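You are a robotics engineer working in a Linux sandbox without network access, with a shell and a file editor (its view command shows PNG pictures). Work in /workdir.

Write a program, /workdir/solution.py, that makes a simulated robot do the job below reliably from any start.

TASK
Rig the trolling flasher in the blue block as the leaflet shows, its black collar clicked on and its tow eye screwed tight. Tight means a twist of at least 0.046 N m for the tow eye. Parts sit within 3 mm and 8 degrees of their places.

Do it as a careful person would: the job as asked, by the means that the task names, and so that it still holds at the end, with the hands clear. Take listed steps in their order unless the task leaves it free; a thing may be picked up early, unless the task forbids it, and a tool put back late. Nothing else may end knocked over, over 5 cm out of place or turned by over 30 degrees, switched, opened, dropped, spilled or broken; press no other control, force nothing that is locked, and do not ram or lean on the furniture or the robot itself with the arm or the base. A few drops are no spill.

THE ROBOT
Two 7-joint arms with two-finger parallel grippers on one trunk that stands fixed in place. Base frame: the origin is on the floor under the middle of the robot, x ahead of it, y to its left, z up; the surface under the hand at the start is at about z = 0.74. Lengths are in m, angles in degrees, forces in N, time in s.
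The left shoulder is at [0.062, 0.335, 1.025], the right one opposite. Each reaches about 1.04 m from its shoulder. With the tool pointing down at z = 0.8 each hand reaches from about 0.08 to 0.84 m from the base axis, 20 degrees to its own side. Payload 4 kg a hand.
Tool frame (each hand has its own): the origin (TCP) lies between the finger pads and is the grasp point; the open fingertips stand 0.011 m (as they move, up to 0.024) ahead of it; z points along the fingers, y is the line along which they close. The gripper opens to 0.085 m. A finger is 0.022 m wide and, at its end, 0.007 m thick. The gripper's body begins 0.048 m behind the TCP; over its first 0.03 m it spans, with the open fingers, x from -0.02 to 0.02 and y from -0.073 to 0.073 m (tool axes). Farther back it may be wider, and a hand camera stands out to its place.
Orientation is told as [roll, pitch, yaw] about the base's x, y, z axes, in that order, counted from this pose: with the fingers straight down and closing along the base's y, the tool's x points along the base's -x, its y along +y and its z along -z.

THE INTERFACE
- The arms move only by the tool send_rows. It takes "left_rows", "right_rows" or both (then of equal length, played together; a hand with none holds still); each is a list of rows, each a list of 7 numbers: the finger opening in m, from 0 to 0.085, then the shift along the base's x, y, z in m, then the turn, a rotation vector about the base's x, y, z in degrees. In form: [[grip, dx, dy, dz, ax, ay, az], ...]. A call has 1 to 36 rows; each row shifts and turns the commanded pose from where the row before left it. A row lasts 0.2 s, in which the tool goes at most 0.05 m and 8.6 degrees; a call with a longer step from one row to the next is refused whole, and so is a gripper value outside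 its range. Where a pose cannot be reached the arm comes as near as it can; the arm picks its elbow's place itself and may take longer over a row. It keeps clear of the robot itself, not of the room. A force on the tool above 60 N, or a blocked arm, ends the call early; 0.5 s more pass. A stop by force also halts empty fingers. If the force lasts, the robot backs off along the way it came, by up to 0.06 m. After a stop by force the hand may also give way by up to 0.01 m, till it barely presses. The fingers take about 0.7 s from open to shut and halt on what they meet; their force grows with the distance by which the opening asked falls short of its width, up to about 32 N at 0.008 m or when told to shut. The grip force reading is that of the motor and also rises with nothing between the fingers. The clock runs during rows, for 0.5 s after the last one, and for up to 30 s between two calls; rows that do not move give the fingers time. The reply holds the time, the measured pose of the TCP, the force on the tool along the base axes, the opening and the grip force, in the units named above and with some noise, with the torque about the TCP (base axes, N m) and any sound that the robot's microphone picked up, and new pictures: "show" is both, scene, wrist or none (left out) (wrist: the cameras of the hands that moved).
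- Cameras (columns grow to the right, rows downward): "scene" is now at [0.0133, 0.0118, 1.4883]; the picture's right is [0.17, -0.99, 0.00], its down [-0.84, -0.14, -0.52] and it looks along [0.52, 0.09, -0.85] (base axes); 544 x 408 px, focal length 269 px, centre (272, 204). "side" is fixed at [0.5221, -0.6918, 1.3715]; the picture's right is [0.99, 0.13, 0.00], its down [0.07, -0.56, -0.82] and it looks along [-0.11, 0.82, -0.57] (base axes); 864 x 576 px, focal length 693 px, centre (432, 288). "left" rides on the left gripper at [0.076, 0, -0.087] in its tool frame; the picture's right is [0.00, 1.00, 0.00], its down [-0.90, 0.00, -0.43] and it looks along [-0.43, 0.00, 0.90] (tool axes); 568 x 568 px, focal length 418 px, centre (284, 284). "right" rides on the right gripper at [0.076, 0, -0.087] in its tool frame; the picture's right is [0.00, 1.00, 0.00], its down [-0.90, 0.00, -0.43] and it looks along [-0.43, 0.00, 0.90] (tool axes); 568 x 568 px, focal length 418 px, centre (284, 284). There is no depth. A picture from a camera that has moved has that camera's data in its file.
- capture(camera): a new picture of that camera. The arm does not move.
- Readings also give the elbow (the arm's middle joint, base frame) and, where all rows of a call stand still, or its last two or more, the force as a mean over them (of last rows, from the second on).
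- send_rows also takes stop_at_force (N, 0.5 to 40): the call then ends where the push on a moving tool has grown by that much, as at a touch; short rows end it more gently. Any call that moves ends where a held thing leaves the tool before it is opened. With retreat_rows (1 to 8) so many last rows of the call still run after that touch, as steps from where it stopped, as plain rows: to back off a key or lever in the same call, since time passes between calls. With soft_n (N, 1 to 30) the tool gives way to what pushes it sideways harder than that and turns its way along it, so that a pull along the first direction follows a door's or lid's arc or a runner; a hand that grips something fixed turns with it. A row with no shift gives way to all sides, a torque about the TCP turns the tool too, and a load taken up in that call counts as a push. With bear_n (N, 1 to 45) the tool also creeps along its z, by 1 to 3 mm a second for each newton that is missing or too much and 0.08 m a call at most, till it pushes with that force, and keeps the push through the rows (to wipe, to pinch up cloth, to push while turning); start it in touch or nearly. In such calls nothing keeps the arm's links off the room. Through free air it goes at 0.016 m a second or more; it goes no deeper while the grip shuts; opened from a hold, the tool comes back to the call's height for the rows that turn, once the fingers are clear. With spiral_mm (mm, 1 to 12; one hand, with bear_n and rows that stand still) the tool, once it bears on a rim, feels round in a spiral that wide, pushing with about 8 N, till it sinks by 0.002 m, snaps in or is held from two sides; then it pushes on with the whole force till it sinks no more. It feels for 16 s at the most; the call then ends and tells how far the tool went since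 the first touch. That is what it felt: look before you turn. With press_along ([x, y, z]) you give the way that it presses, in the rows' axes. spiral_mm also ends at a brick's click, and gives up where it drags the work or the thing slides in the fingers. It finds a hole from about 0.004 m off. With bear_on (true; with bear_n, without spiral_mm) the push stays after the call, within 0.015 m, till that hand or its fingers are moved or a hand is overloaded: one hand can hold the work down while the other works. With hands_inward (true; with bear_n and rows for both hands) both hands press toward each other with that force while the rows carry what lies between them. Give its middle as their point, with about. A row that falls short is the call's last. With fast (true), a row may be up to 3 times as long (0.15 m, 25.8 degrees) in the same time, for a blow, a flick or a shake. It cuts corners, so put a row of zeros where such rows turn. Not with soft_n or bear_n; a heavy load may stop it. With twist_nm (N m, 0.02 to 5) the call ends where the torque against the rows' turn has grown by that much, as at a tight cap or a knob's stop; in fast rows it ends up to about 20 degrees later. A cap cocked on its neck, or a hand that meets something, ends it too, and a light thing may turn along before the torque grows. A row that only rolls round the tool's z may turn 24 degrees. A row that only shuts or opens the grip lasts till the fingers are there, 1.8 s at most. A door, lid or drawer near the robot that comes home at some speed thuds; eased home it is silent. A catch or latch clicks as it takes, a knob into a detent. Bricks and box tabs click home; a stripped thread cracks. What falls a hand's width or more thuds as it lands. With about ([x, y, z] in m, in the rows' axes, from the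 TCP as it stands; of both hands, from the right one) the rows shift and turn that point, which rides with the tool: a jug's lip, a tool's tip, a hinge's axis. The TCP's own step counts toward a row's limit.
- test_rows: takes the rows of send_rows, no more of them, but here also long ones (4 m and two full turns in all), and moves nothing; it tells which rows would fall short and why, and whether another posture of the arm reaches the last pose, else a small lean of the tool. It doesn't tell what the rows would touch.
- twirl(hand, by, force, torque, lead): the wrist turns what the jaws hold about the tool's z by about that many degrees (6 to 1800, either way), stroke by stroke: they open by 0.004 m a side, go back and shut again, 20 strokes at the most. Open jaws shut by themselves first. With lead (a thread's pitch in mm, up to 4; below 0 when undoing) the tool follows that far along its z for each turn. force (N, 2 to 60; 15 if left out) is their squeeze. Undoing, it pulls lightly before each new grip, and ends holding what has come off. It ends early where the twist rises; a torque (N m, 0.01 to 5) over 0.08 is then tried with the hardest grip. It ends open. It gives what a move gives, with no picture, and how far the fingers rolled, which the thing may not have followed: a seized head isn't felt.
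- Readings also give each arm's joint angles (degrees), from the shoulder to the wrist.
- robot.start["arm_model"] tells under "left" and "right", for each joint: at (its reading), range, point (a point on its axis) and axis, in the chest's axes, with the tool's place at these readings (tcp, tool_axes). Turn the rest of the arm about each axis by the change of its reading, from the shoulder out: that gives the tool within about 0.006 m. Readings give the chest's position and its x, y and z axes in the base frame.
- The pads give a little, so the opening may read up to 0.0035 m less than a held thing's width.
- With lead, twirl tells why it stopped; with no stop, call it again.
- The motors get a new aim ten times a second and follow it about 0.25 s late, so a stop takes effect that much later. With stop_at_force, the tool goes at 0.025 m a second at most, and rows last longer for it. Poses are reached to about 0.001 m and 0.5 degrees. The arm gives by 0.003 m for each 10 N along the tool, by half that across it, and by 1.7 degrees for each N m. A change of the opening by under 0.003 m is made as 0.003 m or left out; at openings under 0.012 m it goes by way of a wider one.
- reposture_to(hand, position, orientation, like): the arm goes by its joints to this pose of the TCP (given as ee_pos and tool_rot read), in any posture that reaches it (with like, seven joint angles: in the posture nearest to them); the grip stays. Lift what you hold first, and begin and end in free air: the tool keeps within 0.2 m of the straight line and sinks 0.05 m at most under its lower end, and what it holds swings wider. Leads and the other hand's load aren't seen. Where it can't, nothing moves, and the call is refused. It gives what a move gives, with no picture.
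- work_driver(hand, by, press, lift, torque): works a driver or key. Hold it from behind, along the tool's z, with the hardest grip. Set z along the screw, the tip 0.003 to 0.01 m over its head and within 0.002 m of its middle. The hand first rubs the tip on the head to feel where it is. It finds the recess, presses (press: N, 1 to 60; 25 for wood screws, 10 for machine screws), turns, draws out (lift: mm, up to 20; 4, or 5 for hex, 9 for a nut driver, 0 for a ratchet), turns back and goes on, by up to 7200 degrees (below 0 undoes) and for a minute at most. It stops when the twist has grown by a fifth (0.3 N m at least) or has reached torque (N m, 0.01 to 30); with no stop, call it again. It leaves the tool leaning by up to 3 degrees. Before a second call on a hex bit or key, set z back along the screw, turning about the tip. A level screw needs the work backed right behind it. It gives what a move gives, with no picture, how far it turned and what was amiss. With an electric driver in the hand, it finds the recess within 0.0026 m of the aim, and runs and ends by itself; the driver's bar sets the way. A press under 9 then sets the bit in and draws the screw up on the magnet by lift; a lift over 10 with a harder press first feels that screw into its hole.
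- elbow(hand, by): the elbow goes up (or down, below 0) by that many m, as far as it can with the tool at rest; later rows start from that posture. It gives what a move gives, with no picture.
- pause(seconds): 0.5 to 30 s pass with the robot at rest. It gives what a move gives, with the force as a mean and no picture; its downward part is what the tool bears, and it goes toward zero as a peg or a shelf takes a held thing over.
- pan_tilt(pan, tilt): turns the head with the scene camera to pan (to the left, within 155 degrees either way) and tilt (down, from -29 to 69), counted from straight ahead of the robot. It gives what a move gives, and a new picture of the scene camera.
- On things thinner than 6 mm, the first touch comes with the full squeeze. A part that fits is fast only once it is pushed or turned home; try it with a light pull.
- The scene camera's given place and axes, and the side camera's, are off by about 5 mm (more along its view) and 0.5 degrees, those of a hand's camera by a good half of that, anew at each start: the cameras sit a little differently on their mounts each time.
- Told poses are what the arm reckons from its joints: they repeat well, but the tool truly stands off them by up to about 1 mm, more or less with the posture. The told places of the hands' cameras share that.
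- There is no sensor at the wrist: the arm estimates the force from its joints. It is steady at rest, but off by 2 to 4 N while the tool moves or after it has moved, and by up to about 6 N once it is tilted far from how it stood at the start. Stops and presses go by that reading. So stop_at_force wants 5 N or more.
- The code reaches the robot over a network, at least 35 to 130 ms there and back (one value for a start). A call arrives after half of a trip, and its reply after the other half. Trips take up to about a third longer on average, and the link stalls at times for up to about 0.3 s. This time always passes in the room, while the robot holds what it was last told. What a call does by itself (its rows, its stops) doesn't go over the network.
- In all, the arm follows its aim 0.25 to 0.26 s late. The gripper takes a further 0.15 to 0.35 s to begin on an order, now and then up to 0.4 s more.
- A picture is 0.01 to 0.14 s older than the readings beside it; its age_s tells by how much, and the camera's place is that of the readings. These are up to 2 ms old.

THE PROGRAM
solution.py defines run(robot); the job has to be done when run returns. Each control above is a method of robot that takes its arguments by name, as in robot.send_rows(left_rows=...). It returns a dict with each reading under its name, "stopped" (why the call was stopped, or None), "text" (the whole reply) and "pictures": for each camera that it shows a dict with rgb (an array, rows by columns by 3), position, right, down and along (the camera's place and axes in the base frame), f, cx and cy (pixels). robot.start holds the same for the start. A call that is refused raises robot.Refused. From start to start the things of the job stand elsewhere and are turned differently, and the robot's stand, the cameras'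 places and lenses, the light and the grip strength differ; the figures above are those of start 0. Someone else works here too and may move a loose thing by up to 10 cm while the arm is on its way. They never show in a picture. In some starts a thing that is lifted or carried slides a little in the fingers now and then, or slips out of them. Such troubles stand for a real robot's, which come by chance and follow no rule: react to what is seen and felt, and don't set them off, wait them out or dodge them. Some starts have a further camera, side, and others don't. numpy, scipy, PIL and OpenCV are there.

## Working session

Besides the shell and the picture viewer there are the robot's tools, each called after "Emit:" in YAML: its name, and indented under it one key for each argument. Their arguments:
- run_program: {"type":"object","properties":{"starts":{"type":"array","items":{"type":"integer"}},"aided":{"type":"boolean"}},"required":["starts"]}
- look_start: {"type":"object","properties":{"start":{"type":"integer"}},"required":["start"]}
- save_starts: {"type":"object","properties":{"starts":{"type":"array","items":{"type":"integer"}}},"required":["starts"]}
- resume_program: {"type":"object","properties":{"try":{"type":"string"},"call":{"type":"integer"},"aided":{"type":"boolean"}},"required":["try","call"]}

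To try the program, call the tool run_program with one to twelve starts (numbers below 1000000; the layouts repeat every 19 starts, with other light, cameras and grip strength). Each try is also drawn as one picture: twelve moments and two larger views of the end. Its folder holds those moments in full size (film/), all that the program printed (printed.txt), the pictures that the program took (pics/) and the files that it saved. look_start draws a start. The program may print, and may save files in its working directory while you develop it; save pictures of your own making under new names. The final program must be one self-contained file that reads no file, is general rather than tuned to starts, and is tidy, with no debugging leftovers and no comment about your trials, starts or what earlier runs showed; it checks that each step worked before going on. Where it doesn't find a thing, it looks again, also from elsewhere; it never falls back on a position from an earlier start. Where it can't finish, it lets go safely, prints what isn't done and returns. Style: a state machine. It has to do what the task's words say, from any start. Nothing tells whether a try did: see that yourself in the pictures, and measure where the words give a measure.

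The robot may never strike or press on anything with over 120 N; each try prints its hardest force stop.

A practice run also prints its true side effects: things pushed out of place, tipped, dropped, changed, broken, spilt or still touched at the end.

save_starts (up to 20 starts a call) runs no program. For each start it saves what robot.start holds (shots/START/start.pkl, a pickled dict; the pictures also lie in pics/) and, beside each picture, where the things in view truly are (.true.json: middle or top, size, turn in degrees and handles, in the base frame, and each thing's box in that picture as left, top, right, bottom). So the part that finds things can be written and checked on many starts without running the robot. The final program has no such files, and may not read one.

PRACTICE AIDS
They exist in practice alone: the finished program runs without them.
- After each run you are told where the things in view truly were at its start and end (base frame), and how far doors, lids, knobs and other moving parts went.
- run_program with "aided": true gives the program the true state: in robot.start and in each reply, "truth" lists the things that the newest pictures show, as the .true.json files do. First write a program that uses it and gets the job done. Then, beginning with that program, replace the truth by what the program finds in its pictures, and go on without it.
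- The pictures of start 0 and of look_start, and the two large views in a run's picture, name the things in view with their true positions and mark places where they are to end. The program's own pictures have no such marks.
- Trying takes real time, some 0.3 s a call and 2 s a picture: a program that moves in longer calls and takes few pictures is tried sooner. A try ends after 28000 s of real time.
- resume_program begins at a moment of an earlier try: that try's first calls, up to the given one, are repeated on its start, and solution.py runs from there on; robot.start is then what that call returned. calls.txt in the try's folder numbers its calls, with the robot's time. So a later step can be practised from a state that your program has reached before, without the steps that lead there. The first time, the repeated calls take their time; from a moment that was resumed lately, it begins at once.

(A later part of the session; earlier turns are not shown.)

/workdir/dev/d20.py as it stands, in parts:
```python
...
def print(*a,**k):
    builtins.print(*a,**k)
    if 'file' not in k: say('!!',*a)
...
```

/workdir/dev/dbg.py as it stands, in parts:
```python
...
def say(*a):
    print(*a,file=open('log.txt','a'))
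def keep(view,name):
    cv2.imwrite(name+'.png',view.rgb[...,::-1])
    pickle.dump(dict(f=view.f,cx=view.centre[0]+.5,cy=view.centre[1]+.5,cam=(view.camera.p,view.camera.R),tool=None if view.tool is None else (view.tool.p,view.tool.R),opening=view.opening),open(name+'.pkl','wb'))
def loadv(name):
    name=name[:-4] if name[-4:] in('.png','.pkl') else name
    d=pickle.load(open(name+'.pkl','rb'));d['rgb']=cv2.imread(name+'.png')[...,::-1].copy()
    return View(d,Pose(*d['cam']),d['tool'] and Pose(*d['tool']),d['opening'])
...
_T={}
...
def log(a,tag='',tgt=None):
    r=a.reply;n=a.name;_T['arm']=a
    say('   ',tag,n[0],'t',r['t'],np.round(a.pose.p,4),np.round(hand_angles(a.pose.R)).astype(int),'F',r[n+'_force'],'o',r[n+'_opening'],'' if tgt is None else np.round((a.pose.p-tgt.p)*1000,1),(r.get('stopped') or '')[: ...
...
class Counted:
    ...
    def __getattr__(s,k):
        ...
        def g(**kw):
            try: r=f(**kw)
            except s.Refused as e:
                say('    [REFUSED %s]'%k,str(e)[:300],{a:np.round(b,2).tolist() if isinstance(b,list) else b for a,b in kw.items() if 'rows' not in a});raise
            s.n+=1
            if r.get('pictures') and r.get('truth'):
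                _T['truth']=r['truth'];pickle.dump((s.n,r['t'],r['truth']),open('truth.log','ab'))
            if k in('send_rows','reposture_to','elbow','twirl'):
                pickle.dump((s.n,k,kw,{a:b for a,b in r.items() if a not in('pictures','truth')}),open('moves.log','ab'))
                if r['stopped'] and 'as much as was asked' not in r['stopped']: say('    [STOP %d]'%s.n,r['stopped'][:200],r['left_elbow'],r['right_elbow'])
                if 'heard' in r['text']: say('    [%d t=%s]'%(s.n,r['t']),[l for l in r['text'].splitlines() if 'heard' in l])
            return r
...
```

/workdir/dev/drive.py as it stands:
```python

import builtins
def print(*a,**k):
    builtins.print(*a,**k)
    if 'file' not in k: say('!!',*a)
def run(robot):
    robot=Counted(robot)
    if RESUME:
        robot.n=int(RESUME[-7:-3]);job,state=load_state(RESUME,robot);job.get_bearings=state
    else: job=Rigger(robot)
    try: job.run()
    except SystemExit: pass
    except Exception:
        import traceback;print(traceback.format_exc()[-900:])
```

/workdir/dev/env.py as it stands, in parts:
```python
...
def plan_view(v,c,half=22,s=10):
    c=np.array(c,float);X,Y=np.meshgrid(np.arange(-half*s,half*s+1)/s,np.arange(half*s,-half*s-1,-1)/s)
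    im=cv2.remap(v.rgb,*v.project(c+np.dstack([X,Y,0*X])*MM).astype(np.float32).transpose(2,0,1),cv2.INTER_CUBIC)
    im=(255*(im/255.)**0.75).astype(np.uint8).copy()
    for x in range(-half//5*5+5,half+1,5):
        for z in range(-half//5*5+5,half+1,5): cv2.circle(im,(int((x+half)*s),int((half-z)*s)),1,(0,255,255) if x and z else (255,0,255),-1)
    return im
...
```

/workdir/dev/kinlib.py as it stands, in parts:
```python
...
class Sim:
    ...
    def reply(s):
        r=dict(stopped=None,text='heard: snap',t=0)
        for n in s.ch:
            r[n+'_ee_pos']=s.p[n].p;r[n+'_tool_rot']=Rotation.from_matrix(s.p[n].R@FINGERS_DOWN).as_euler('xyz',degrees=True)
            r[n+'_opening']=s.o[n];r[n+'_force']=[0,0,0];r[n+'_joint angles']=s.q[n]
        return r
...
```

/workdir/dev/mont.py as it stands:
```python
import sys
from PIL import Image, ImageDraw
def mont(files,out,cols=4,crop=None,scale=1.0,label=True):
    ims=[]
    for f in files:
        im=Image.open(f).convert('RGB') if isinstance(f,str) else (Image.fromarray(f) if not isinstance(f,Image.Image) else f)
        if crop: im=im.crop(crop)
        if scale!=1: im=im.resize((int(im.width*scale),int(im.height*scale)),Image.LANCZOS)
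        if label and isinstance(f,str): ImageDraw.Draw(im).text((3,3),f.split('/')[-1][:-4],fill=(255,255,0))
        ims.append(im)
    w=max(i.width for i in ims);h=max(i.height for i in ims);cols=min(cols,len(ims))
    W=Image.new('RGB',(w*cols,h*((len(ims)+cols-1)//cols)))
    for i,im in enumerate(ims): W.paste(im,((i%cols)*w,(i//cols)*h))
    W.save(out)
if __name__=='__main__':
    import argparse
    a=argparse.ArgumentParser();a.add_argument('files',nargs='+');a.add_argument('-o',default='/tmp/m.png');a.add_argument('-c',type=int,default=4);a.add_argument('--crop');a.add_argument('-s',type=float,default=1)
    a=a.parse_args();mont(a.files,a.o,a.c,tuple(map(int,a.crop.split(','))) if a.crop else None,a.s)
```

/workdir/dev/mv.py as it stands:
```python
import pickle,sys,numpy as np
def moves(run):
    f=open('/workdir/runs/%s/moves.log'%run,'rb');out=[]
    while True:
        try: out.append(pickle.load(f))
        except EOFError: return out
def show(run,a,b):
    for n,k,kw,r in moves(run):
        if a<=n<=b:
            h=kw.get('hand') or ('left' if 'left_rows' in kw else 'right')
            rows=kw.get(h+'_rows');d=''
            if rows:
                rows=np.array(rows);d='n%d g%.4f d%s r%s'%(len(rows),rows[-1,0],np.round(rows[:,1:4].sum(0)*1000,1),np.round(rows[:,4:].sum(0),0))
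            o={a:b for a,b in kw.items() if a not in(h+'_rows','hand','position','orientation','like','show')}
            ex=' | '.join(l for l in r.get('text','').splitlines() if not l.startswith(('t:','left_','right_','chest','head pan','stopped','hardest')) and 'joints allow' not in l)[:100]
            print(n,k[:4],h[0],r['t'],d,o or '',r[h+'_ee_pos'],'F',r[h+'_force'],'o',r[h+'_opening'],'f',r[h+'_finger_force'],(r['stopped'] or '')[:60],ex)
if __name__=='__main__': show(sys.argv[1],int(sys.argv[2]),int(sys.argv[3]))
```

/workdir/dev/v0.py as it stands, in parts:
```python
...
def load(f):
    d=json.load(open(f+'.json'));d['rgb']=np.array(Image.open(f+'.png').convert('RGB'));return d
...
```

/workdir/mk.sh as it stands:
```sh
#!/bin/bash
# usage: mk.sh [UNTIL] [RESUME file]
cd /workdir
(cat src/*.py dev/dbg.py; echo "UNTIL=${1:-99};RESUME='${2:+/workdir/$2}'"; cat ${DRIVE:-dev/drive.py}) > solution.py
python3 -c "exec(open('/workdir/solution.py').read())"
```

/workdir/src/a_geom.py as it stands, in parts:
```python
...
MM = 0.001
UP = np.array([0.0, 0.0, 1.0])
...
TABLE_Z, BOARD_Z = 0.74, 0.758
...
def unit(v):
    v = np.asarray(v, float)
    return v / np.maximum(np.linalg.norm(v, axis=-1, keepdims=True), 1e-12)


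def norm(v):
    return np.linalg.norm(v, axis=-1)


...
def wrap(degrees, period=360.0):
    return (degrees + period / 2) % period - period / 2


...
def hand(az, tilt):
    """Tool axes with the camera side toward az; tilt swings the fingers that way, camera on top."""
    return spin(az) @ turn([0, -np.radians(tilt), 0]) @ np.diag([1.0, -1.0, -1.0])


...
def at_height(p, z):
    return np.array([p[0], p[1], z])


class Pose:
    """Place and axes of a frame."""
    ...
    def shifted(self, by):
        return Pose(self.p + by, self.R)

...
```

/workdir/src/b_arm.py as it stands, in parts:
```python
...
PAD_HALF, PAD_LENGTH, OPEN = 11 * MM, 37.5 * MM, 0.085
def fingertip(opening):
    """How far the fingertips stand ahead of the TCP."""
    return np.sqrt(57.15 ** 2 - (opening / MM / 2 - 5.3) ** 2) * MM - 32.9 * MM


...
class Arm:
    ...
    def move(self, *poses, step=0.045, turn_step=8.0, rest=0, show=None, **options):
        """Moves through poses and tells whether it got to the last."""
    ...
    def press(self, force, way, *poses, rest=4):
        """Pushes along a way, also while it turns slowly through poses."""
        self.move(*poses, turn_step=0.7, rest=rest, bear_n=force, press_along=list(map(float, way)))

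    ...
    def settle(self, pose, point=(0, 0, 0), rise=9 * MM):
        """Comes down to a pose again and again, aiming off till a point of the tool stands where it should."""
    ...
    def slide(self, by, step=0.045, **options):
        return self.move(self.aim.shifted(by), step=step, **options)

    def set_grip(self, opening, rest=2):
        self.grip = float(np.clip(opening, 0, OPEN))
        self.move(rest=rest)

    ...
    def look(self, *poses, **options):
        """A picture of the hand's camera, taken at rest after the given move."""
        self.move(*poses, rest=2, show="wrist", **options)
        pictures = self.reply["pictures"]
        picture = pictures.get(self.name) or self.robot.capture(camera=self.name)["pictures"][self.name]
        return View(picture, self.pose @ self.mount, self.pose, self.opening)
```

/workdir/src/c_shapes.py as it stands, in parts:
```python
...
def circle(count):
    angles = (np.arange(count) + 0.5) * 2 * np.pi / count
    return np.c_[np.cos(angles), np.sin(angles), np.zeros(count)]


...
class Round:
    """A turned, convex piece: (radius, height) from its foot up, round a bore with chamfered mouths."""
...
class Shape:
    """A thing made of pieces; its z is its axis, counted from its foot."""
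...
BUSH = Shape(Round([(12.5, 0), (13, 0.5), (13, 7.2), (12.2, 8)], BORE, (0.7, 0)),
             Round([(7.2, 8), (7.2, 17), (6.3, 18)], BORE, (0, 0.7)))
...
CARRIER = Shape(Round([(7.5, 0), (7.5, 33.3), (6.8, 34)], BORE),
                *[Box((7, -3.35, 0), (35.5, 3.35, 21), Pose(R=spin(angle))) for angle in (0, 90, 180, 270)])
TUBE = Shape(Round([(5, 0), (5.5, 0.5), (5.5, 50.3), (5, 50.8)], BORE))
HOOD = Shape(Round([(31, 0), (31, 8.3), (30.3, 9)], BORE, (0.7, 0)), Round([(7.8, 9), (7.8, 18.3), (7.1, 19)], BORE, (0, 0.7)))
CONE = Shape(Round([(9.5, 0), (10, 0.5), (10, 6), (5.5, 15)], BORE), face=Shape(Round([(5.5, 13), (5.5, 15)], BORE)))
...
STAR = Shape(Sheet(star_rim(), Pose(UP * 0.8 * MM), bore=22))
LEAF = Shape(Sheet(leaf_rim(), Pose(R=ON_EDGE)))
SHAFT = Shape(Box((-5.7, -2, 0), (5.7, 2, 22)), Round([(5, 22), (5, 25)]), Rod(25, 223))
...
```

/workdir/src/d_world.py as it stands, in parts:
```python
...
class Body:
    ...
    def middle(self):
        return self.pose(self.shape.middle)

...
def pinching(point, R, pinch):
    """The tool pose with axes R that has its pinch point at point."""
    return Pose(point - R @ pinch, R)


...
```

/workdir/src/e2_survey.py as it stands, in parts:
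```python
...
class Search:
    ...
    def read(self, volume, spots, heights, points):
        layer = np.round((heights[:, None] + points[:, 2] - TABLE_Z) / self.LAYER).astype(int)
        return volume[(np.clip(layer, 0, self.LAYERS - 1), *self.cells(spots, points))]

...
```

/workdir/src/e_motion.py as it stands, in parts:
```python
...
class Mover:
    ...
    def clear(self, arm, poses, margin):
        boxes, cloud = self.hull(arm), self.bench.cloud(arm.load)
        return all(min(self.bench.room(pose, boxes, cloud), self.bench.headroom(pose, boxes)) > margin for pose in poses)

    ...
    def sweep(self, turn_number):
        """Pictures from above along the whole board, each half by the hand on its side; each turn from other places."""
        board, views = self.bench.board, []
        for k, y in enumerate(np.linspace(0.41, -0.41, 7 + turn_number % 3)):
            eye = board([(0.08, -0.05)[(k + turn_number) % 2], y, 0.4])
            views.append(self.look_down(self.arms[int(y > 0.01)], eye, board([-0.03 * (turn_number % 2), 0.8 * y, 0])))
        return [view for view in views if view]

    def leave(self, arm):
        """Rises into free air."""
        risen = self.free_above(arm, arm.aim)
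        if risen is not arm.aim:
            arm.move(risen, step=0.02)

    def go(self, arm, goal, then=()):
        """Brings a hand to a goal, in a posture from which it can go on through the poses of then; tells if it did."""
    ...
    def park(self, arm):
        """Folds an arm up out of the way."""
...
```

```bash
cd /workdir && python3 dev/mv.py 020_start36 196 205 | cut -c1-260; grep -E "keel" runs/020_start36/log.txt | cut -c1-200 | head -30; sed -n '/ck 27[0-9]/,/ck 290 put_back/p' runs/020_start36/log.txt | cut -c1-220 | tail -22; echo; grep -B14 -m1 "ck 140 put_back" runs/020_start38/log.txt | cut -c1-220
```

```text
196 send l 674.5 n6 g0.0300 d[  0.    0.  -15.7] r[0. 0. 0.] {'stop_at_force': 10} [0.3827, -0.0981, 0.7829] F [0.7, 0.4, 1.1] o 0.0299 f 0.0  
197 send l 676.4 n3 g0.0000 d[0. 0. 0.] r[0. 0. 0.]  [0.3826, -0.0981, 0.7829] F [0.5, 0.4, 1.2] o 0.0179 f 32.0  
198 send l 678.4 n6 g0.0000 d[ 0.  0. 45.] r[0. 0. 0.]  [0.3828, -0.0973, 0.8274] F [-0.4, -0.4, -0.1] o 0.0179 f 31.5  
199 send l 681.4 n8 g0.0000 d[  0.   0. 140.] r[0. 0. 0.]  [0.3831, -0.0974, 0.968] F [-2.2, 0.3, -0.6] o 0.0179 f 32.0  
200 repo l 687.8   [0.3899, 0.1194, 0.9041] F [-1.5, -1.1, 0.9] o 0.0179 f 31.6  
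201 send l 689.5 n5 g0.0000 d[  0.   0. -90.] r[0. 0. 0.]  [0.3894, 0.1196, 0.8139] F [-0.3, -3.0, -0.6] o 0.0179 f 32.1  
202 send l 690.9 n3 g0.0000 d[  0.   0. -22.] r[0. 0. 0.]  [0.3895, 0.1191, 0.7917] F [-0.4, -1.2, 2.0] o 0.0179 f 32.4  
203 send l 694.4 n13 g0.0000 d[  0.   0. -12.] r[0. 0. 0.] {'stop_at_force': 6} [0.3892, 0.1183, 0.7839] F [-0.4, -1.4, -0.3] o 0.0179 f 32.2 stopped in row 13 (left hand): the force on the tool passed  stops so far: 1, the hardest at 60 N
204 send l 696.2 n3 g0.0299 d[0. 0. 0.] r[0. 0. 0.]  [0.3896, 0.1179, 0.7842] F [-0.8, -1.3, 0.3] o 0.0299 f 0.0  stops so far: 1, the hardest at 60 N
205 send l 697.7 n4 g0.0299 d[ 0.  0. 36.] r[0. 0. 0.]  [0.39, 0.1183, 0.8205] F [-0.8, -3.1, 1.1] o 0.0299 f 0.1  stops so far: 1, the hardest at 60 N
#013 survey keel weight [ 0.525  -0.1133  0.7664] lean 0.0 yaw 0.1  share 0.357 
#033 survey keel weight [ 0.5246 -0.1131  0.768 ] lean 0.0 yaw -0.1  share 0.359 
!! Step 2: the keel weight is not to be seen.
#054 survey keel weight [ 0.528  -0.1131  0.7662] lean 0.0 yaw 0.1  share 0.403 
#071 survey keel weight [ 0.5281 -0.1134  0.7657] lean 0.0 yaw 0.1  share 0.402 
!! Step 2: the keel weight is not to be seen.
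#088 survey keel weight [ 0.5275 -0.1166  0.7654] lean 0.0 yaw 0.1  share 0.393 
#105 survey keel weight [ 0.5279 -0.1141  0.7659] lean 0.0 yaw 0.1  share 0.393 
!! Step 2: the keel weight is not to be seen.
#122 survey keel weight [ 0.5254 -0.1131  0.7663] lean 0.0 yaw 0.1  share 0.366 
#139 survey keel weight [0.2898 0.105  0.7657] lean 84.8 yaw 37.0  share 0.529 
== ck 171 approach 1 keel weight t 577.6
#147 located keel weight [0.2901 0.1054 0.7662] lean 80.2 yaw 45.3 d [0.3 0.4 0.5] rot [ 3.9 -3.   1. ] share 0.453 TRUE err [-0.9  0.4  0.2] tilt 0 yaw 102.0
== ck 176 approach 1 keel weight t 618.1
== ck 176 take 1 keel weight t 618.1
#148 slid keel weight [0.0009 0.     0.0189] lean 118.3 yaw -4.7 d [ 0.5  0.  -1. ] rot [0.  2.5 0. ] share 0.573 TRUE err [0.2 0.3 1. ] tilt 0 yaw 103.0
#149 held keel weight [0.0004 0.     0.0196] lean 115.7 yaw -5.1 d [ 0.1  0.  -0.3] rot [ 0.  -0.1  0. ] share 0.507 TRUE err [-0.3 -0.   0.5] tilt 0 yaw 103.0
== ck 181 thread 1 keel weight t 630.4
== ck 181 set_down 1 keel weight t 630.4
== ck 189 approach 1 keel weight t 654.2
#150 located keel weight [ 0.3805 -0.1069  0.7659] lean 89.7 yaw 78.6 d [ 3.4  3.3 -0.1] rot [ 29.7 122.2 126.4] share 0.788 TRUE err [-0.5  1.1 -1.1] tilt 90 yaw -15.0
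== ck 193 approach 1 keel weight t 664.9
== ck 193 take 1 keel weight t 664.9
#151 slid keel weight [-0.0074  0.      0.0176] lean 141.6 yaw 179.9 d [0.4 0.  0.1] rot [-0.1  0.8  0.1] share 0.956 TRUE err [-0.6  0.6 -0.3] tilt 91 yaw -15.0
#152 held keel weight [-0.0075  0.      0.0178] lean 142.0 yaw 179.9 d [0.3 0.  0.2] rot [-0.1  0.3  0.1] share 0.952 TRUE err [-0.6  0.6 -0.5] tilt 91 yaw -15.0
== ck 198 thread 1 keel weight t 678.4
== ck 198 set_down 1 keel weight t 678.4
== ck 205 approach 1 keel weight t 697.7
#153 located keel weight [0.3886 0.1241 0.7654] lean 0.0 yaw 0.3 d [ 1.1 -5.7 -0.6] rot [ -0.    0.  -97.9] share 0.754 TRUE err [-0.4  0.1 -0.6] tilt 0 yaw 8.0
== ck 209 approach 1 keel weight t 711.1
== ck 272 draw_back 3 star bush t 873.6
#176 rigged star bush [0.4764 0.0101 0.8162] lean 1.6 yaw -40.0 d [ 0.9 -1.  -2.5] rot [ 0.2 -0.4  0.1] share 0.769 TRUE err [-0.5  0.  -1.3] tilt 1 yaw 77.0
== ck 274 next_part 4 star bush t 876.7
== ck 274 approach 4 disc star t 876.7
#177 located disc star [0.4896 0.3003 0.777 ] lean 0.3 yaw -0.2 d [ 0.7  0.2 -0.8] rot [ 0.1  0.3 -0.2] share 0.672 TRUE err [-0.4  0.3 -2.2] tilt 0 yaw -90.0
== ck 278 approach 4 disc star t 897.6
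== ck 278 take 4 disc star t 897.6
    shut l t 910.6 [0.4895 0.3073 0.7908] [-90  52] F [-1.0, -0.4, 0.7] o 0.0608 [-0.2  0.  -0.2]  stops so far: 1, the hardest at 60 N
#178 slid disc star [-0.007   0.      0.0142] lean 132.4 yaw -89.9 d [-0.4  0.   0.2] rot [0.1 4.5 0.1] share 0.728 TRUE err [-0.5  0.5 -2.9] tilt 0 yaw -90.0
#179 held disc star [-0.0073 -0.      0.0144] lean 132.1 yaw -89.8 d [-0.7 -0.   0.4] rot [0.5 4.2 0.3] share 0.682 TRUE err [-0.4  0.5 -3.2] tilt 0 yaw -90.0
== ck 286 thread 4 disc star t 912.5
#180 shaft rod [0.4801 0.0108 0.9861] lean 1.7 yaw 90.5 d [ 6.2 -1.  -0.1] rot [0.3 1.7 0. ] share 0.955 TRUE err [-1.1  1.3  1.7] tilt 1 yaw -90.0
#181 slid disc star [-0.0097 -0.0001  0.0174] lean 135.0 yaw -89.9 d [-2.4 -0.1  3. ] rot [-0.4  2.9 -0.1] share 0.643 TRUE err [-0.1  0.4 -7.2] tilt 5 yaw -90.0
#182 held disc star [-0.0088  0.      0.0154] lean 136.7 yaw -89.7 d [-1.5  0.1  1.1] rot [0.1 4.6 0.1] share 0.757 TRUE err [-0.2  1.2 -5.2] tilt 5 yaw -90.0
== ck 290 put_back 4 disc star t 919.8

== ck 122 draw_back 3 star bush t 310.3
#048 rigged star bush [0.5262 0.0606 0.818 ] lean 1.6 yaw 5.4 d [ 0.5 -0.3 -0.6] rot [-0.4  0.1  0.2] share 0.774 TRUE err [-0.6  0.6  0.5] tilt 1 yaw -71.0
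== ck 124 next_part 4 star bush t 313.3
== ck 124 approach 4 disc star t 313.3
#049 located disc star [0.5403 0.3505 0.7769] lean 0.3 yaw 0.0 d [ 0.2  0.6 -0.5] rot [-0.3 -0.1 -0.1] share 0.686 TRUE err [ 0.3  0.5 -2.3] tilt 0 yaw -90.0
== ck 127 approach 4 disc star t 319.9
== ck 127 take 4 disc star t 319.9
    shut l t 329.6 [0.5403 0.3578 0.7917] [-90  52] F [1.6, 2.6, -1.6] o 0.0609 [0.1 0.2 0.9]  
#050 slid disc star [-0.0094  0.      0.0162] lean 136.1 yaw -90.2 d [-2.1  0.   1.4] rot [0.1 8.2 0.1] share 0.760 TRUE err [-0.1  0.9 -4.1] tilt 0 yaw -90.0
#051 held disc star [-0.0083 -0.      0.0155] lean 132.3 yaw -89.9 d [-1.  -0.   0.7] rot [0.4 4.5 0.4] share 0.695 TRUE err [-0.1  0.9 -2.7] tilt 0 yaw -90.0
== ck 134 thread 4 disc star t 331.4
#052 shaft rod [0.5302 0.0591 0.986 ] lean 1.7 yaw 89.7 d [ 6.  -2.1 -0.1] rot [ 0.6  1.6 -0. ] share 0.865 TRUE err [0.1 0.2 1.6] tilt 1 yaw -90.0
#053 slid disc star [-0.0099 -0.      0.0167] lean 137.5 yaw -90.2 d [-1.6 -0.   1.2] rot [-0.5  5.2 -0.3] share 0.785 TRUE err [-1.7 -0.9 -4.6] tilt 6 yaw -1.0
#054 held disc star [-0.0097 -0.      0.0165] lean 136.9 yaw -90.1 d [-1.4 -0.   1.1] rot [-0.4  4.6 -0.3] share 0.796 TRUE err [-1.7 -0.9 -4.4] tilt 6 yaw -1.0
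== ck 140 put_back 4 disc star t 351.6
```

```bash
cd /workdir && python3 dev/show.py 20:38,36 held_discstar located_discstar -c 4 -s 480 -f -n 4 && cat dev/env.py
```

```text
import sys,glob
sys.path.insert(0,'/workdir/dev')
for _f in sorted(glob.glob('/workdir/src/*.py')): exec(compile(open(_f).read(),_f,'exec'))
exec(open('/workdir/dev/dbg.py').read())
from mont import mont
def section(v,c,half=22,z0=-3,z1=25,s=14,normal=None):
    """picture on the upright plane through c that faces the camera; c=(x,y,zbase)"""
    c=np.array(c,float);d=unit((c-v.camera.p)*[1,1,0]) if normal is None else normal;e=np.cross(d,UP)
    X,Z=np.meshgrid(np.arange(-half*s,half*s+1)/s,np.arange(z1*s,z0*s-1,-1)/s)
    im=cv2.remap(v.rgb,*v.project(c+X[...,None]*MM*e+Z[...,None]*MM*UP).astype(np.float32).transpose(2,0,1),cv2.INTER_CUBIC)
    im=(255*(im/255.)**0.75).astype(np.uint8).copy()
    for x in range(-half//5*5+5,half+1,5):
        for z in range(0,z1+1,5): cv2.circle(im,(int((x+half)*s),int((z1-z)*s)),1,(0,255,255) if x and z else (255,0,255),-1)
    return im
def plan_view(v,c,half=22,s=10):
    c=np.array(c,float);X,Y=np.meshgrid(np.arange(-half*s,half*s+1)/s,np.arange(half*s,-half*s-1,-1)/s)
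    im=cv2.remap(v.rgb,*v.project(c+np.dstack([X,Y,0*X])*MM).astype(np.float32).transpose(2,0,1),cv2.INTER_CUBIC)
    im=(255*(im/255.)**0.75).astype(np.uint8).copy()
    for x in range(-half//5*5+5,half+1,5):
        for z in range(-half//5*5+5,half+1,5): cv2.circle(im,(int((x+half)*s),int((half-z)*s)),1,(0,255,255) if x and z else (255,0,255),-1)
    return im
def overlay(v,shape,pose,half=None,s=3,more=()):
    c=v.project(pose(shape.middle));half=half or int(shape.radius*v.f/v.camera.local(pose(shape.middle))[2]*1.25)+6
    s=s if s>20 else s*2*half;k=s/(2*half)
    M=np.array([[k,0,(half-c[0])*k],[0,k,(half-c[1])*k]]);im=cv2.warpAffine(v.rgb,M,(int(s),int(s)),flags=cv2.INTER_CUBIC)
    for sh,po in ((shape,pose),*more):
        for u in seen_edges(sh,po,v)[1]: cv2.circle(im,tuple(np.round((M@np.r_[u,1])*16).astype(int)),20,(0,255,255),-1,cv2.LINE_AA,4)
    return im
def survey_data(N):
    d=glob.glob('/workdir/runs/01[78]_start%d'%N)[0];p,R,T,names=pickle.load(open(d+'/survey.pkl','rb'))
    return Pose(p,R),[loadv(d+'/s%d'%i) for i in range(len(names))],names,T,loadv(d+'/scene')
NAMES={'green rig bead':'green bead','red rig bead':'red bead','rotor leaf':'leaf','flasher shaft':'shaft','star collar':'collar'}
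def true_things(T):
    out=[];seen=[]
    for t in T:
        k=KINDS[NAMES.get(t['name'],t['name'])];R=spin(t['yaw'])
        if any(n==k.name and norm(np.array(c)-t['centre'])<.005 for n,c in seen): continue
        seen.append((k.name,t['centre']))
        if k.name=='shaft': R=np.array([[0,0,1],[-1,0,0],[0,-1,0.]]).T
        th=Thing(k,Pose(np.array(t['centre'])-R@k.shape.middle,R));th.tilt=t['tilt'];out.append(th)
    S=[t for t in out if t.kind.name=='shaft'][0].middle.copy();S[2]=BOARD_Z
    th=Thing(KINDS['block'],Pose(S+[0.076,-0.014,0],spin(90)));th.tilt=0
    return out+[th],S
```

View /tmp/m.png

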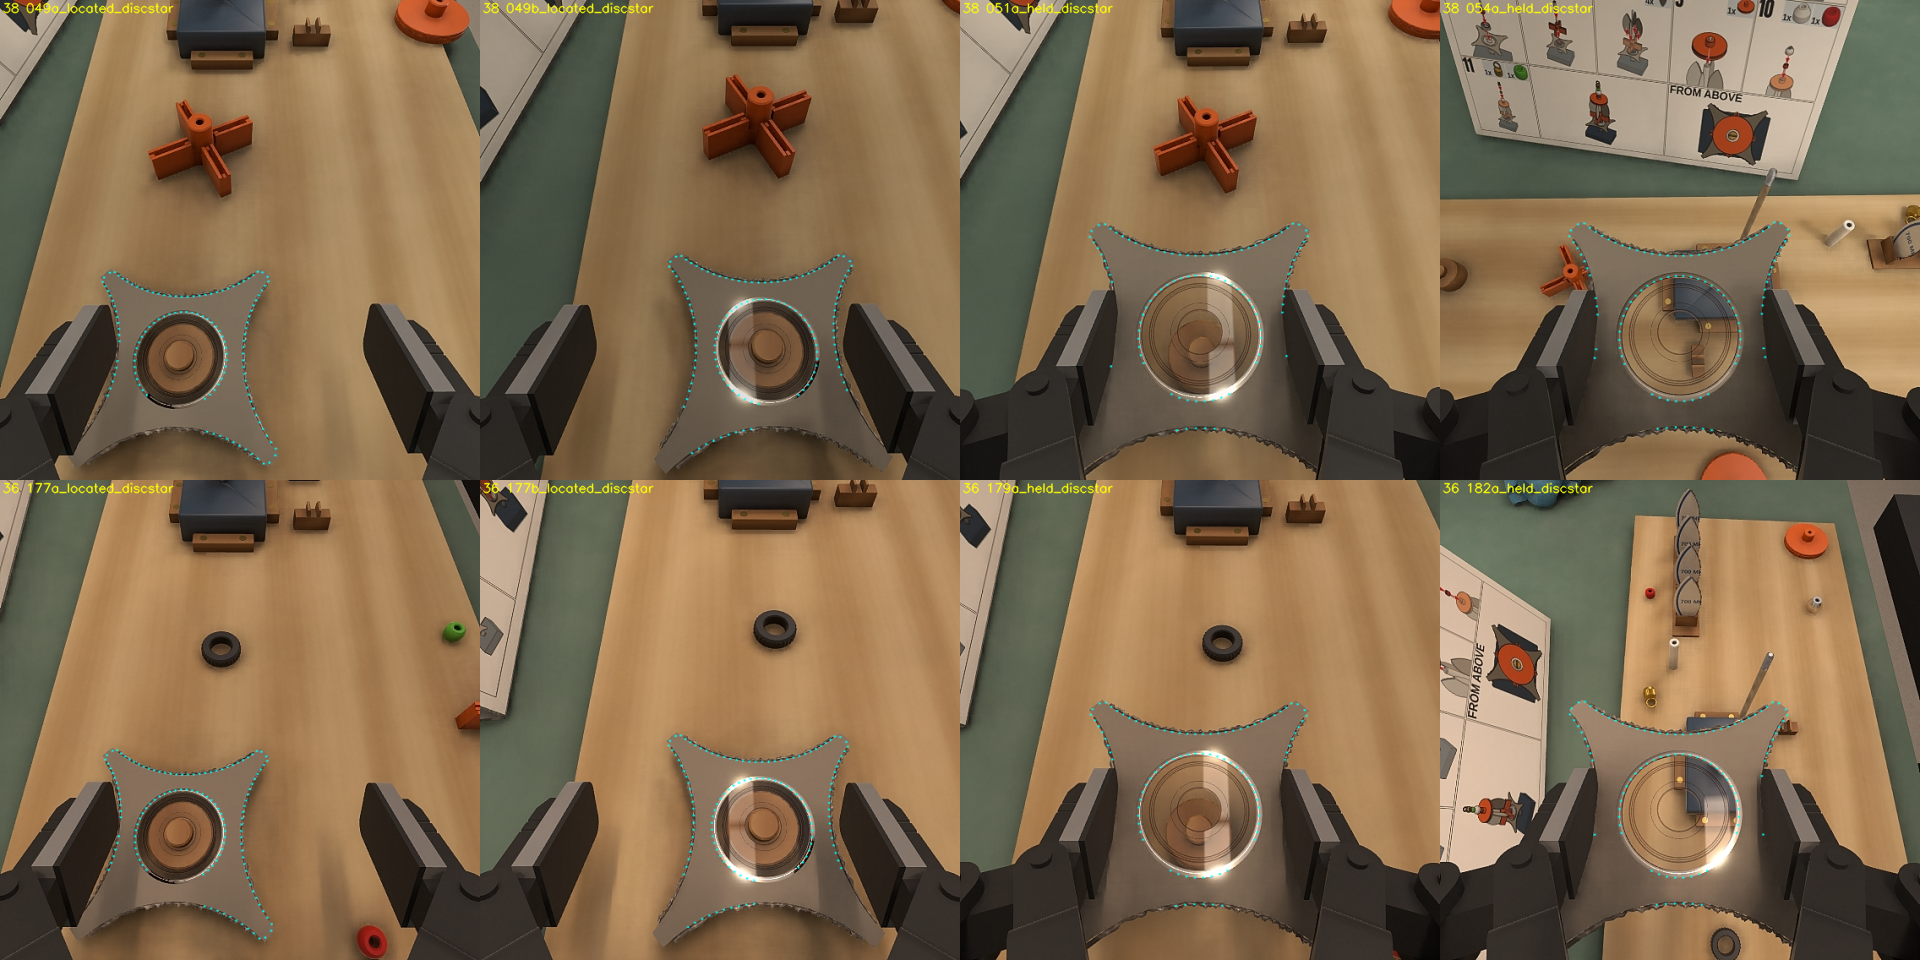

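```bash
cd /workdir && cat > /tmp/a.py <<'E'
exec(open('/workdir/dev/env.py').read())
ims=[]
for f in ('020_start38/v049b_located_discstar','020_start36/v177b_located_discstar'):
    v=loadv('/workdir/runs/'+f);n,p,R,_=pickle.load(open('/workdir/runs/'+f+'.fit','rb'))
    c=[p[0],p[1],.7797]
    im=plan_view(v,c,half=50,s=8)
    for q in Pose([0,0,0],R)(STAR.pieces[0].corners): cv2.circle(im,(int((q[0]/MM+50)*8),int((50-q[1]/MM)*8)),2,(255,0,0),-1)
    ims.append(im)
mont(ims,'/tmp/m1.png',2)
E
python3 /tmp/a.py; python3 dev/show.py 20:36 147 149 150 153 -c 4 -s 300 -z 1.6; cp /tmp/m.png /tmp/m2.png; grep -h "disc star" shots/0/pics/*scene*.true.json | head -3; python3 - <<'E'
import json,glob
for t in json.load(open(glob.glob('/workdir/shots/0/pics/*side*.true.json')[0])):
    print(t) if isinstance(t,dict) else None
E
```

```text
{"time_s": 0.0, "things": [{"name": "keel weight", "centre": [0.462, 0.298, 0.766], "size": [0.018, 0.017, 0.016], "yaw": -41.0, "tilt": 0, "foot_top_z": [0.758, 0.774], "box": [202, 190, 208, 197]}, {"name": "green rig bead", "centre": [0.575, 0.446, 0.746], "size": [0.013, 0.013, 0.01], "yaw": -15.0, "tilt": 90, "foot_top_z": [0.737, 0.755]}, {"name": "star bush", "centre": [0.433, 0.359, 0.767], "size": [0.026, 0.026, 0.018], "yaw": -77.0, "tilt": 0, "foot_top_z": [0.758, 0.776], "box": [180, 195, 189, 203]}, {"name": "disc star", "centre": [0.54, 0.35, 0.779], "size": [0.089, 0.089, 0.001], "yaw": -90.0, "tilt": 0, "foot_top_z": [0.778, 0.779], "box": [179, 158, 212, 182]}, {"name": "red rig bead", "centre": [0.397, 0.446, 0.746], "size": [0.013, 0.013, 0.01], "yaw": -178.0, "tilt": 90, "foot_top_z": [0.737, 0.755]}, {"name": "leaf carrier", "centre": [0.536, 0.213, 0.775], "size": [0.071, 0.071, 0.034], "yaw": -64.0, "tilt": 0, "foot_top_z":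 [0.758, 0.792], "box": [225, 168, 247, 188]}, {"name": "core tube", "centre": [0.575, -0.065, 0.783], "size": [0.011, 0.011, 0.051], "yaw": -90.0, "tilt": 0, "foot_top_z": [0.758, 0.809], "box": [320, 171, 326, 183]}, {"name": "rotor leaf", "centre": [0.561, -0.125, 0.804], "size": [0.031, 0.001, 0.08], "yaw": 0.0, "tilt": 1, "foot_top_z": [0.764, 0.844], "box": [340, 171, 346, 187]}, {"name": "rotor leaf", "centre": [0.561, -0.17, 0.804], "size": [0.031, 0.001, 0.08], "yaw": 0.0, "tilt": 1, "foot_top_z": [0.764, 0.844], "box": [355, 173, 361, 189]}, {"name": "rotor leaf", "centre": [0.561, -0.215, 0.804], "size": [0.031, 0.001, 0.08], "yaw": 0.0, "tilt": 1, "foot_top_z": [0.764, 0.844], "box": [369, 175, 376, 191]}, {"name": "rotor leaf", "centre": [0.561, -0.26, 0.804], "size": [0.031, 0.001, 0.08], "yaw": 0.0, "tilt": 1, "foot_top_z": [0.764, 0.844], "box": [383, 177, 392, 193]}, {"name": "leaf hood", "centre": [0.34, 0.059, 0.767], "size": [0.062, 0.062, 0.019], "yaw": -125.0, "tilt": 0, "foot_top_z": [0.758, 0.777], "box": [262, 230, 284, 250]}, {"name": "red rig bead", "centre": [0.416, -0.028, 0.763], "size": [0.013, 0.013, 0.01], "yaw": 78.0, "tilt": 0, "foot_top_z": [0.758, 0.768]}, {"name": "nose cone", "centre": [0.39, -0.16, 0.766], "size": [0.02, 0.019, 0.015], "yaw": -90.0, "tilt": 0, "foot_top_z": [0.758, 0.773], "box": [346, 232, 354, 239]}, {"name": "green rig bead", "centre": [0.619, -0.07, 0.763], "size": [0.013, 0.013, 0.01], "yaw": 88.0, "tilt": 0, "foot_top_z": [0.758, 0.768]}, {"name": "flasher shaft", "centre": [0.45, 0.074, 0.772], "size": [0.012, 0.01, 0.223], "yaw": 0.0, "tilt": 90, "foot_top_z": [0.765, 0.779], "box": [238, 199, 310, 211]}]}
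```

View /tmp/m1.png

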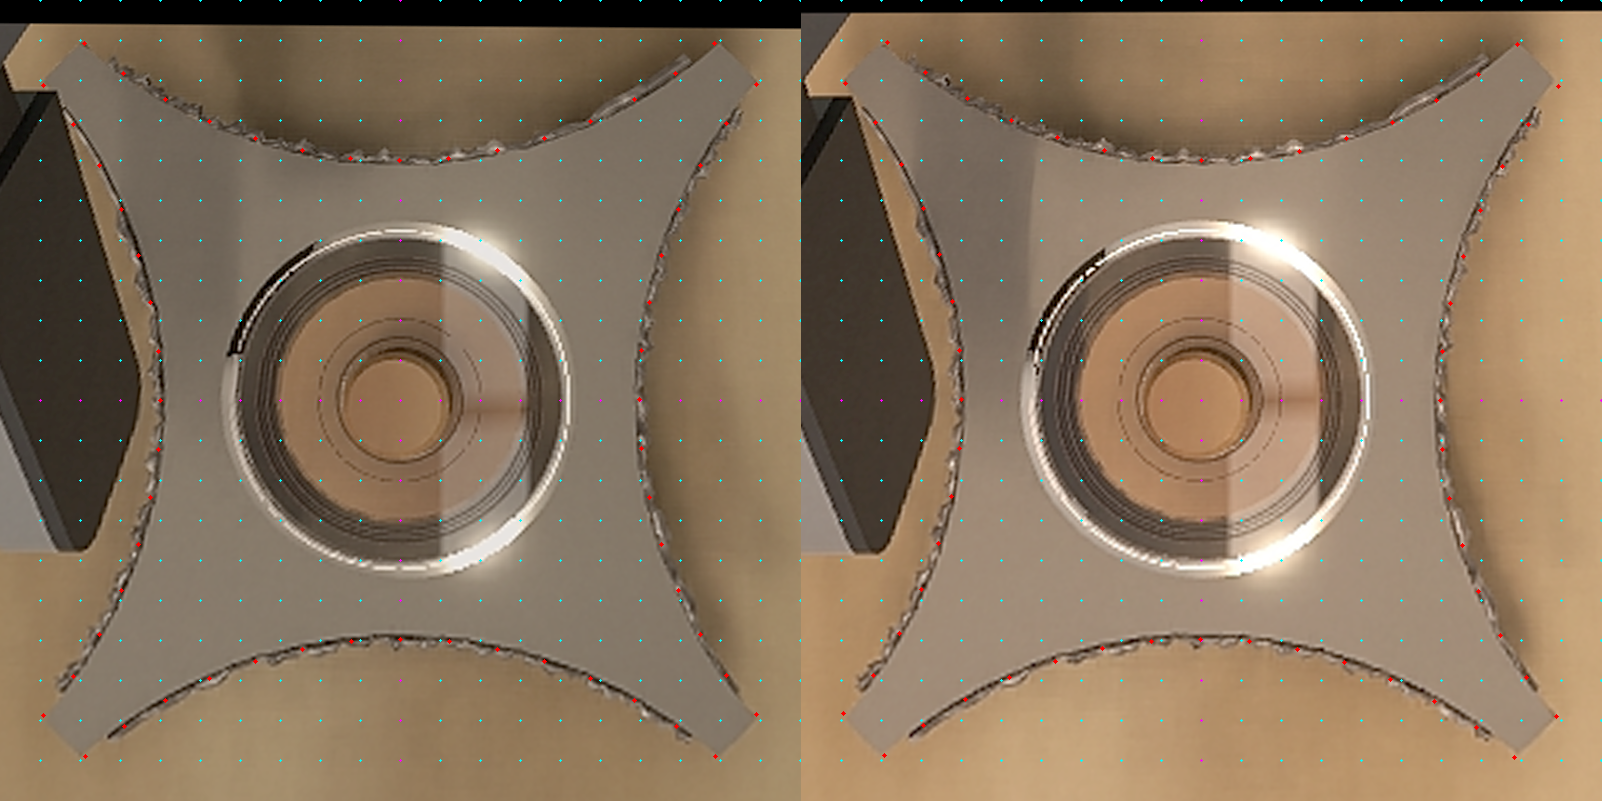

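View /tmp/m2.png

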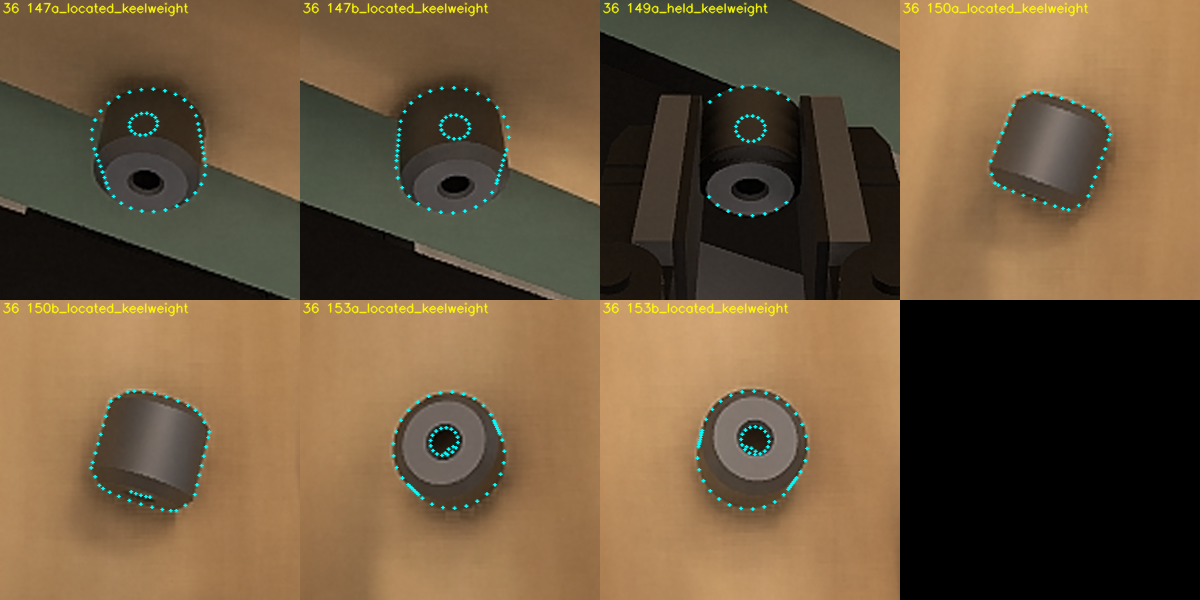

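```bash
cd /workdir
sed -i "s/pickle.dump((s.n,r\['t'\],r\['truth'\])/pickle.dump((s.n,r.get('t'),r['truth'])/" dev/dbg.py && cat > dev/d21.py <<'E'

import builtins
def print(*a,**k):
    if 'file' in k: builtins.print(*a,**k)
    else: say('!!',*a)
def truths(job):
    return [t for t in _T['truth']]
class Trial(Rigger):
    def next_part(self): return self.drops
    def drops(self):
        self.troubles=self.handlings=0
        if not hasattr(self,'todo'):
            rng=np.random.default_rng(int(self.block.pose.p[0]*1e6));L=self.bench.loose
            self.todo=sorted([t for t in L if t.shape is LEAF],key=lambda t:t.middle[1])
            rest=[t for t in L if t.stands and t.shape in(BUSH,CONE,HOOD,CARRIER)];rng.shuffle(rest)
            self.todo+=[t for t in L if t.shape in(TUBE,)]+rest[:2]+[t for t in L if t.shape in(SHAFT,STAR)]
        if not self.todo: return self.after
        self.part=self.todo.pop(0);return self.approach
    def can_rig(self,arm): return True
    def recover(self):
        self.arm.load=None;self.arm.set_grip(.05);self.leave(self.arm);return self.drops
    def place(self): return self.drop
    def drop(self):
        a=self.arm;rng=np.random.default_rng(int(a.reply['t']*10));h=rng.choice([.04,.08,.15,.22] if self.part.shape not in (LEAF,SHAFT) else [.045,.09])
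        for _ in range(30):
            s=rng.uniform(0.1,.8);p=a.aim.p*(1-s)+self.block.pose.p*s
            if self.part.shape is LEAF: p=p+[rng.uniform(-.16,-.04),rng.uniform(-.1,.1),0]
            goal=Pose(at_height(p,self.source.p[2]+h),a.aim.R)
            if self.clear(a,[goal],.02) and self.go(a,goal): break
        where=(a.pose@a.held)(self.part.shape.middle);a.load=None;a.grip=OPEN;a.heard=''
        a.move(a.aim.shifted([*rng.normal(0,.008,2),.03]),step=.008,rest=5)
        say('DROP',self.part.kind.name,h,where);self.bench.loose.remove(self.part)
        return self.drops
    def after(self):
        V=self.sweep(0);T=[]
        for i,v in enumerate(V): keep(v,'s%d'%i)
        for a in self.arms: self.park(a)
        from_log=[];f=open('truth.log','rb')
        while True:
            try: from_log.append(pickle.load(f))
            except EOFError: break
        for _,_,tr in from_log[-len(V):]: T+=[t for t in tr if not any(t['name']==u['name'] and norm(np.array(t['centre'])-u['centre'])<.002 for u in T)]
        self.T=T;pickle.dump((T,len(V)),open('after.pkl','wb'))
        for t in T: say('AFTER',t['name'],t['centre'],t['yaw'],t['tilt'])
        self.bench.fixtures+=[Body(Shape(Round([(20,0),(20,35)])),Pose(at_height(t['centre'],BOARD_Z))) for t in T if t['name'] not in('rotor leaf','disc star','flasher shaft')]
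        return self.flats
    def flats(self):
        F=[t for t in self.T if t['name']=='rotor leaf' and abs(t['tilt']-90)<2 and .757<t['centre'][2]<.761];a=self.arm=self.arms[0]
        k0=int(a.reply['t'])
        for k,t in enumerate(F):
            kind=(k+k0)%4;c=at_height(t['centre'],BOARD_Z);tilt=(0,40,0,0)[kind];op=(.036,.036,.036,.025)[kind];a.set_grip(op)
            for az in sorted([t['yaw']+(90 if kind<3 else 0),t['yaw']+(-90 if kind<3 else 180)],key=lambda z:abs(wrap(z))):
                pose=pinching(c,hand(az,tilt),np.array([-PAD_HALF*(tilt>0),0,fingertip(op)]))
                if self.clear(a,[pose.shifted(UP*z) for z in (.004,.04)],.002) and self.go(a,pose.shifted(UP*.04),[pose]): break
            else: continue
            keep(a.look(),'flat%d_%d_a'%(kind,k))
            a.settle(pose.shifted(UP*.008));a.slide(-UP*.012,step=.001,stop_at_force=6);log(a,'FLAT %d touch'%kind,pose)
            if kind<3:
                if kind==2: a.press(12,-UP);a.grip=0;a.press(12,-UP,rest=6)
                else: a.set_grip(0,rest=4)
                log(a,'closed',pose);v=a.look(a.aim.shifted(UP*.03),step=.005);log(a,'lifted',pose)
                a.move(pose.shifted(UP*.006));a.set_grip(op)
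            else:
                d=unit((self.bench.board.p-c)*[1,0,0])*.04
                a.move(a.aim.shifted(d),step=.003,bear_n=6);log(a,'slid %s'%d,pose);v=a.look(a.aim.shifted(UP*.03),step=.005)
            keep(v,'flat%d_%d_b'%(kind,k));say('FLATRES',kind,t['centre'],t['yaw'],min([(u['centre'],u['yaw'],u['tilt']) for u in _T['truth'] if u['name']=='rotor leaf'] or [([0,0,0],)],key=lambda u:norm(np.array(u[0])-t['centre'])))
            a.slide(UP*.03)
        return None
def run(robot):
    robot=Counted(robot);job=Trial(robot)
    try: job.run()
    except SystemExit: pass
    except Exception:
        import traceback;say(traceback.format_exc()[-900:])
E
DRIVE=dev/d21.py ./mk.sh
```

```text
(no output)
```

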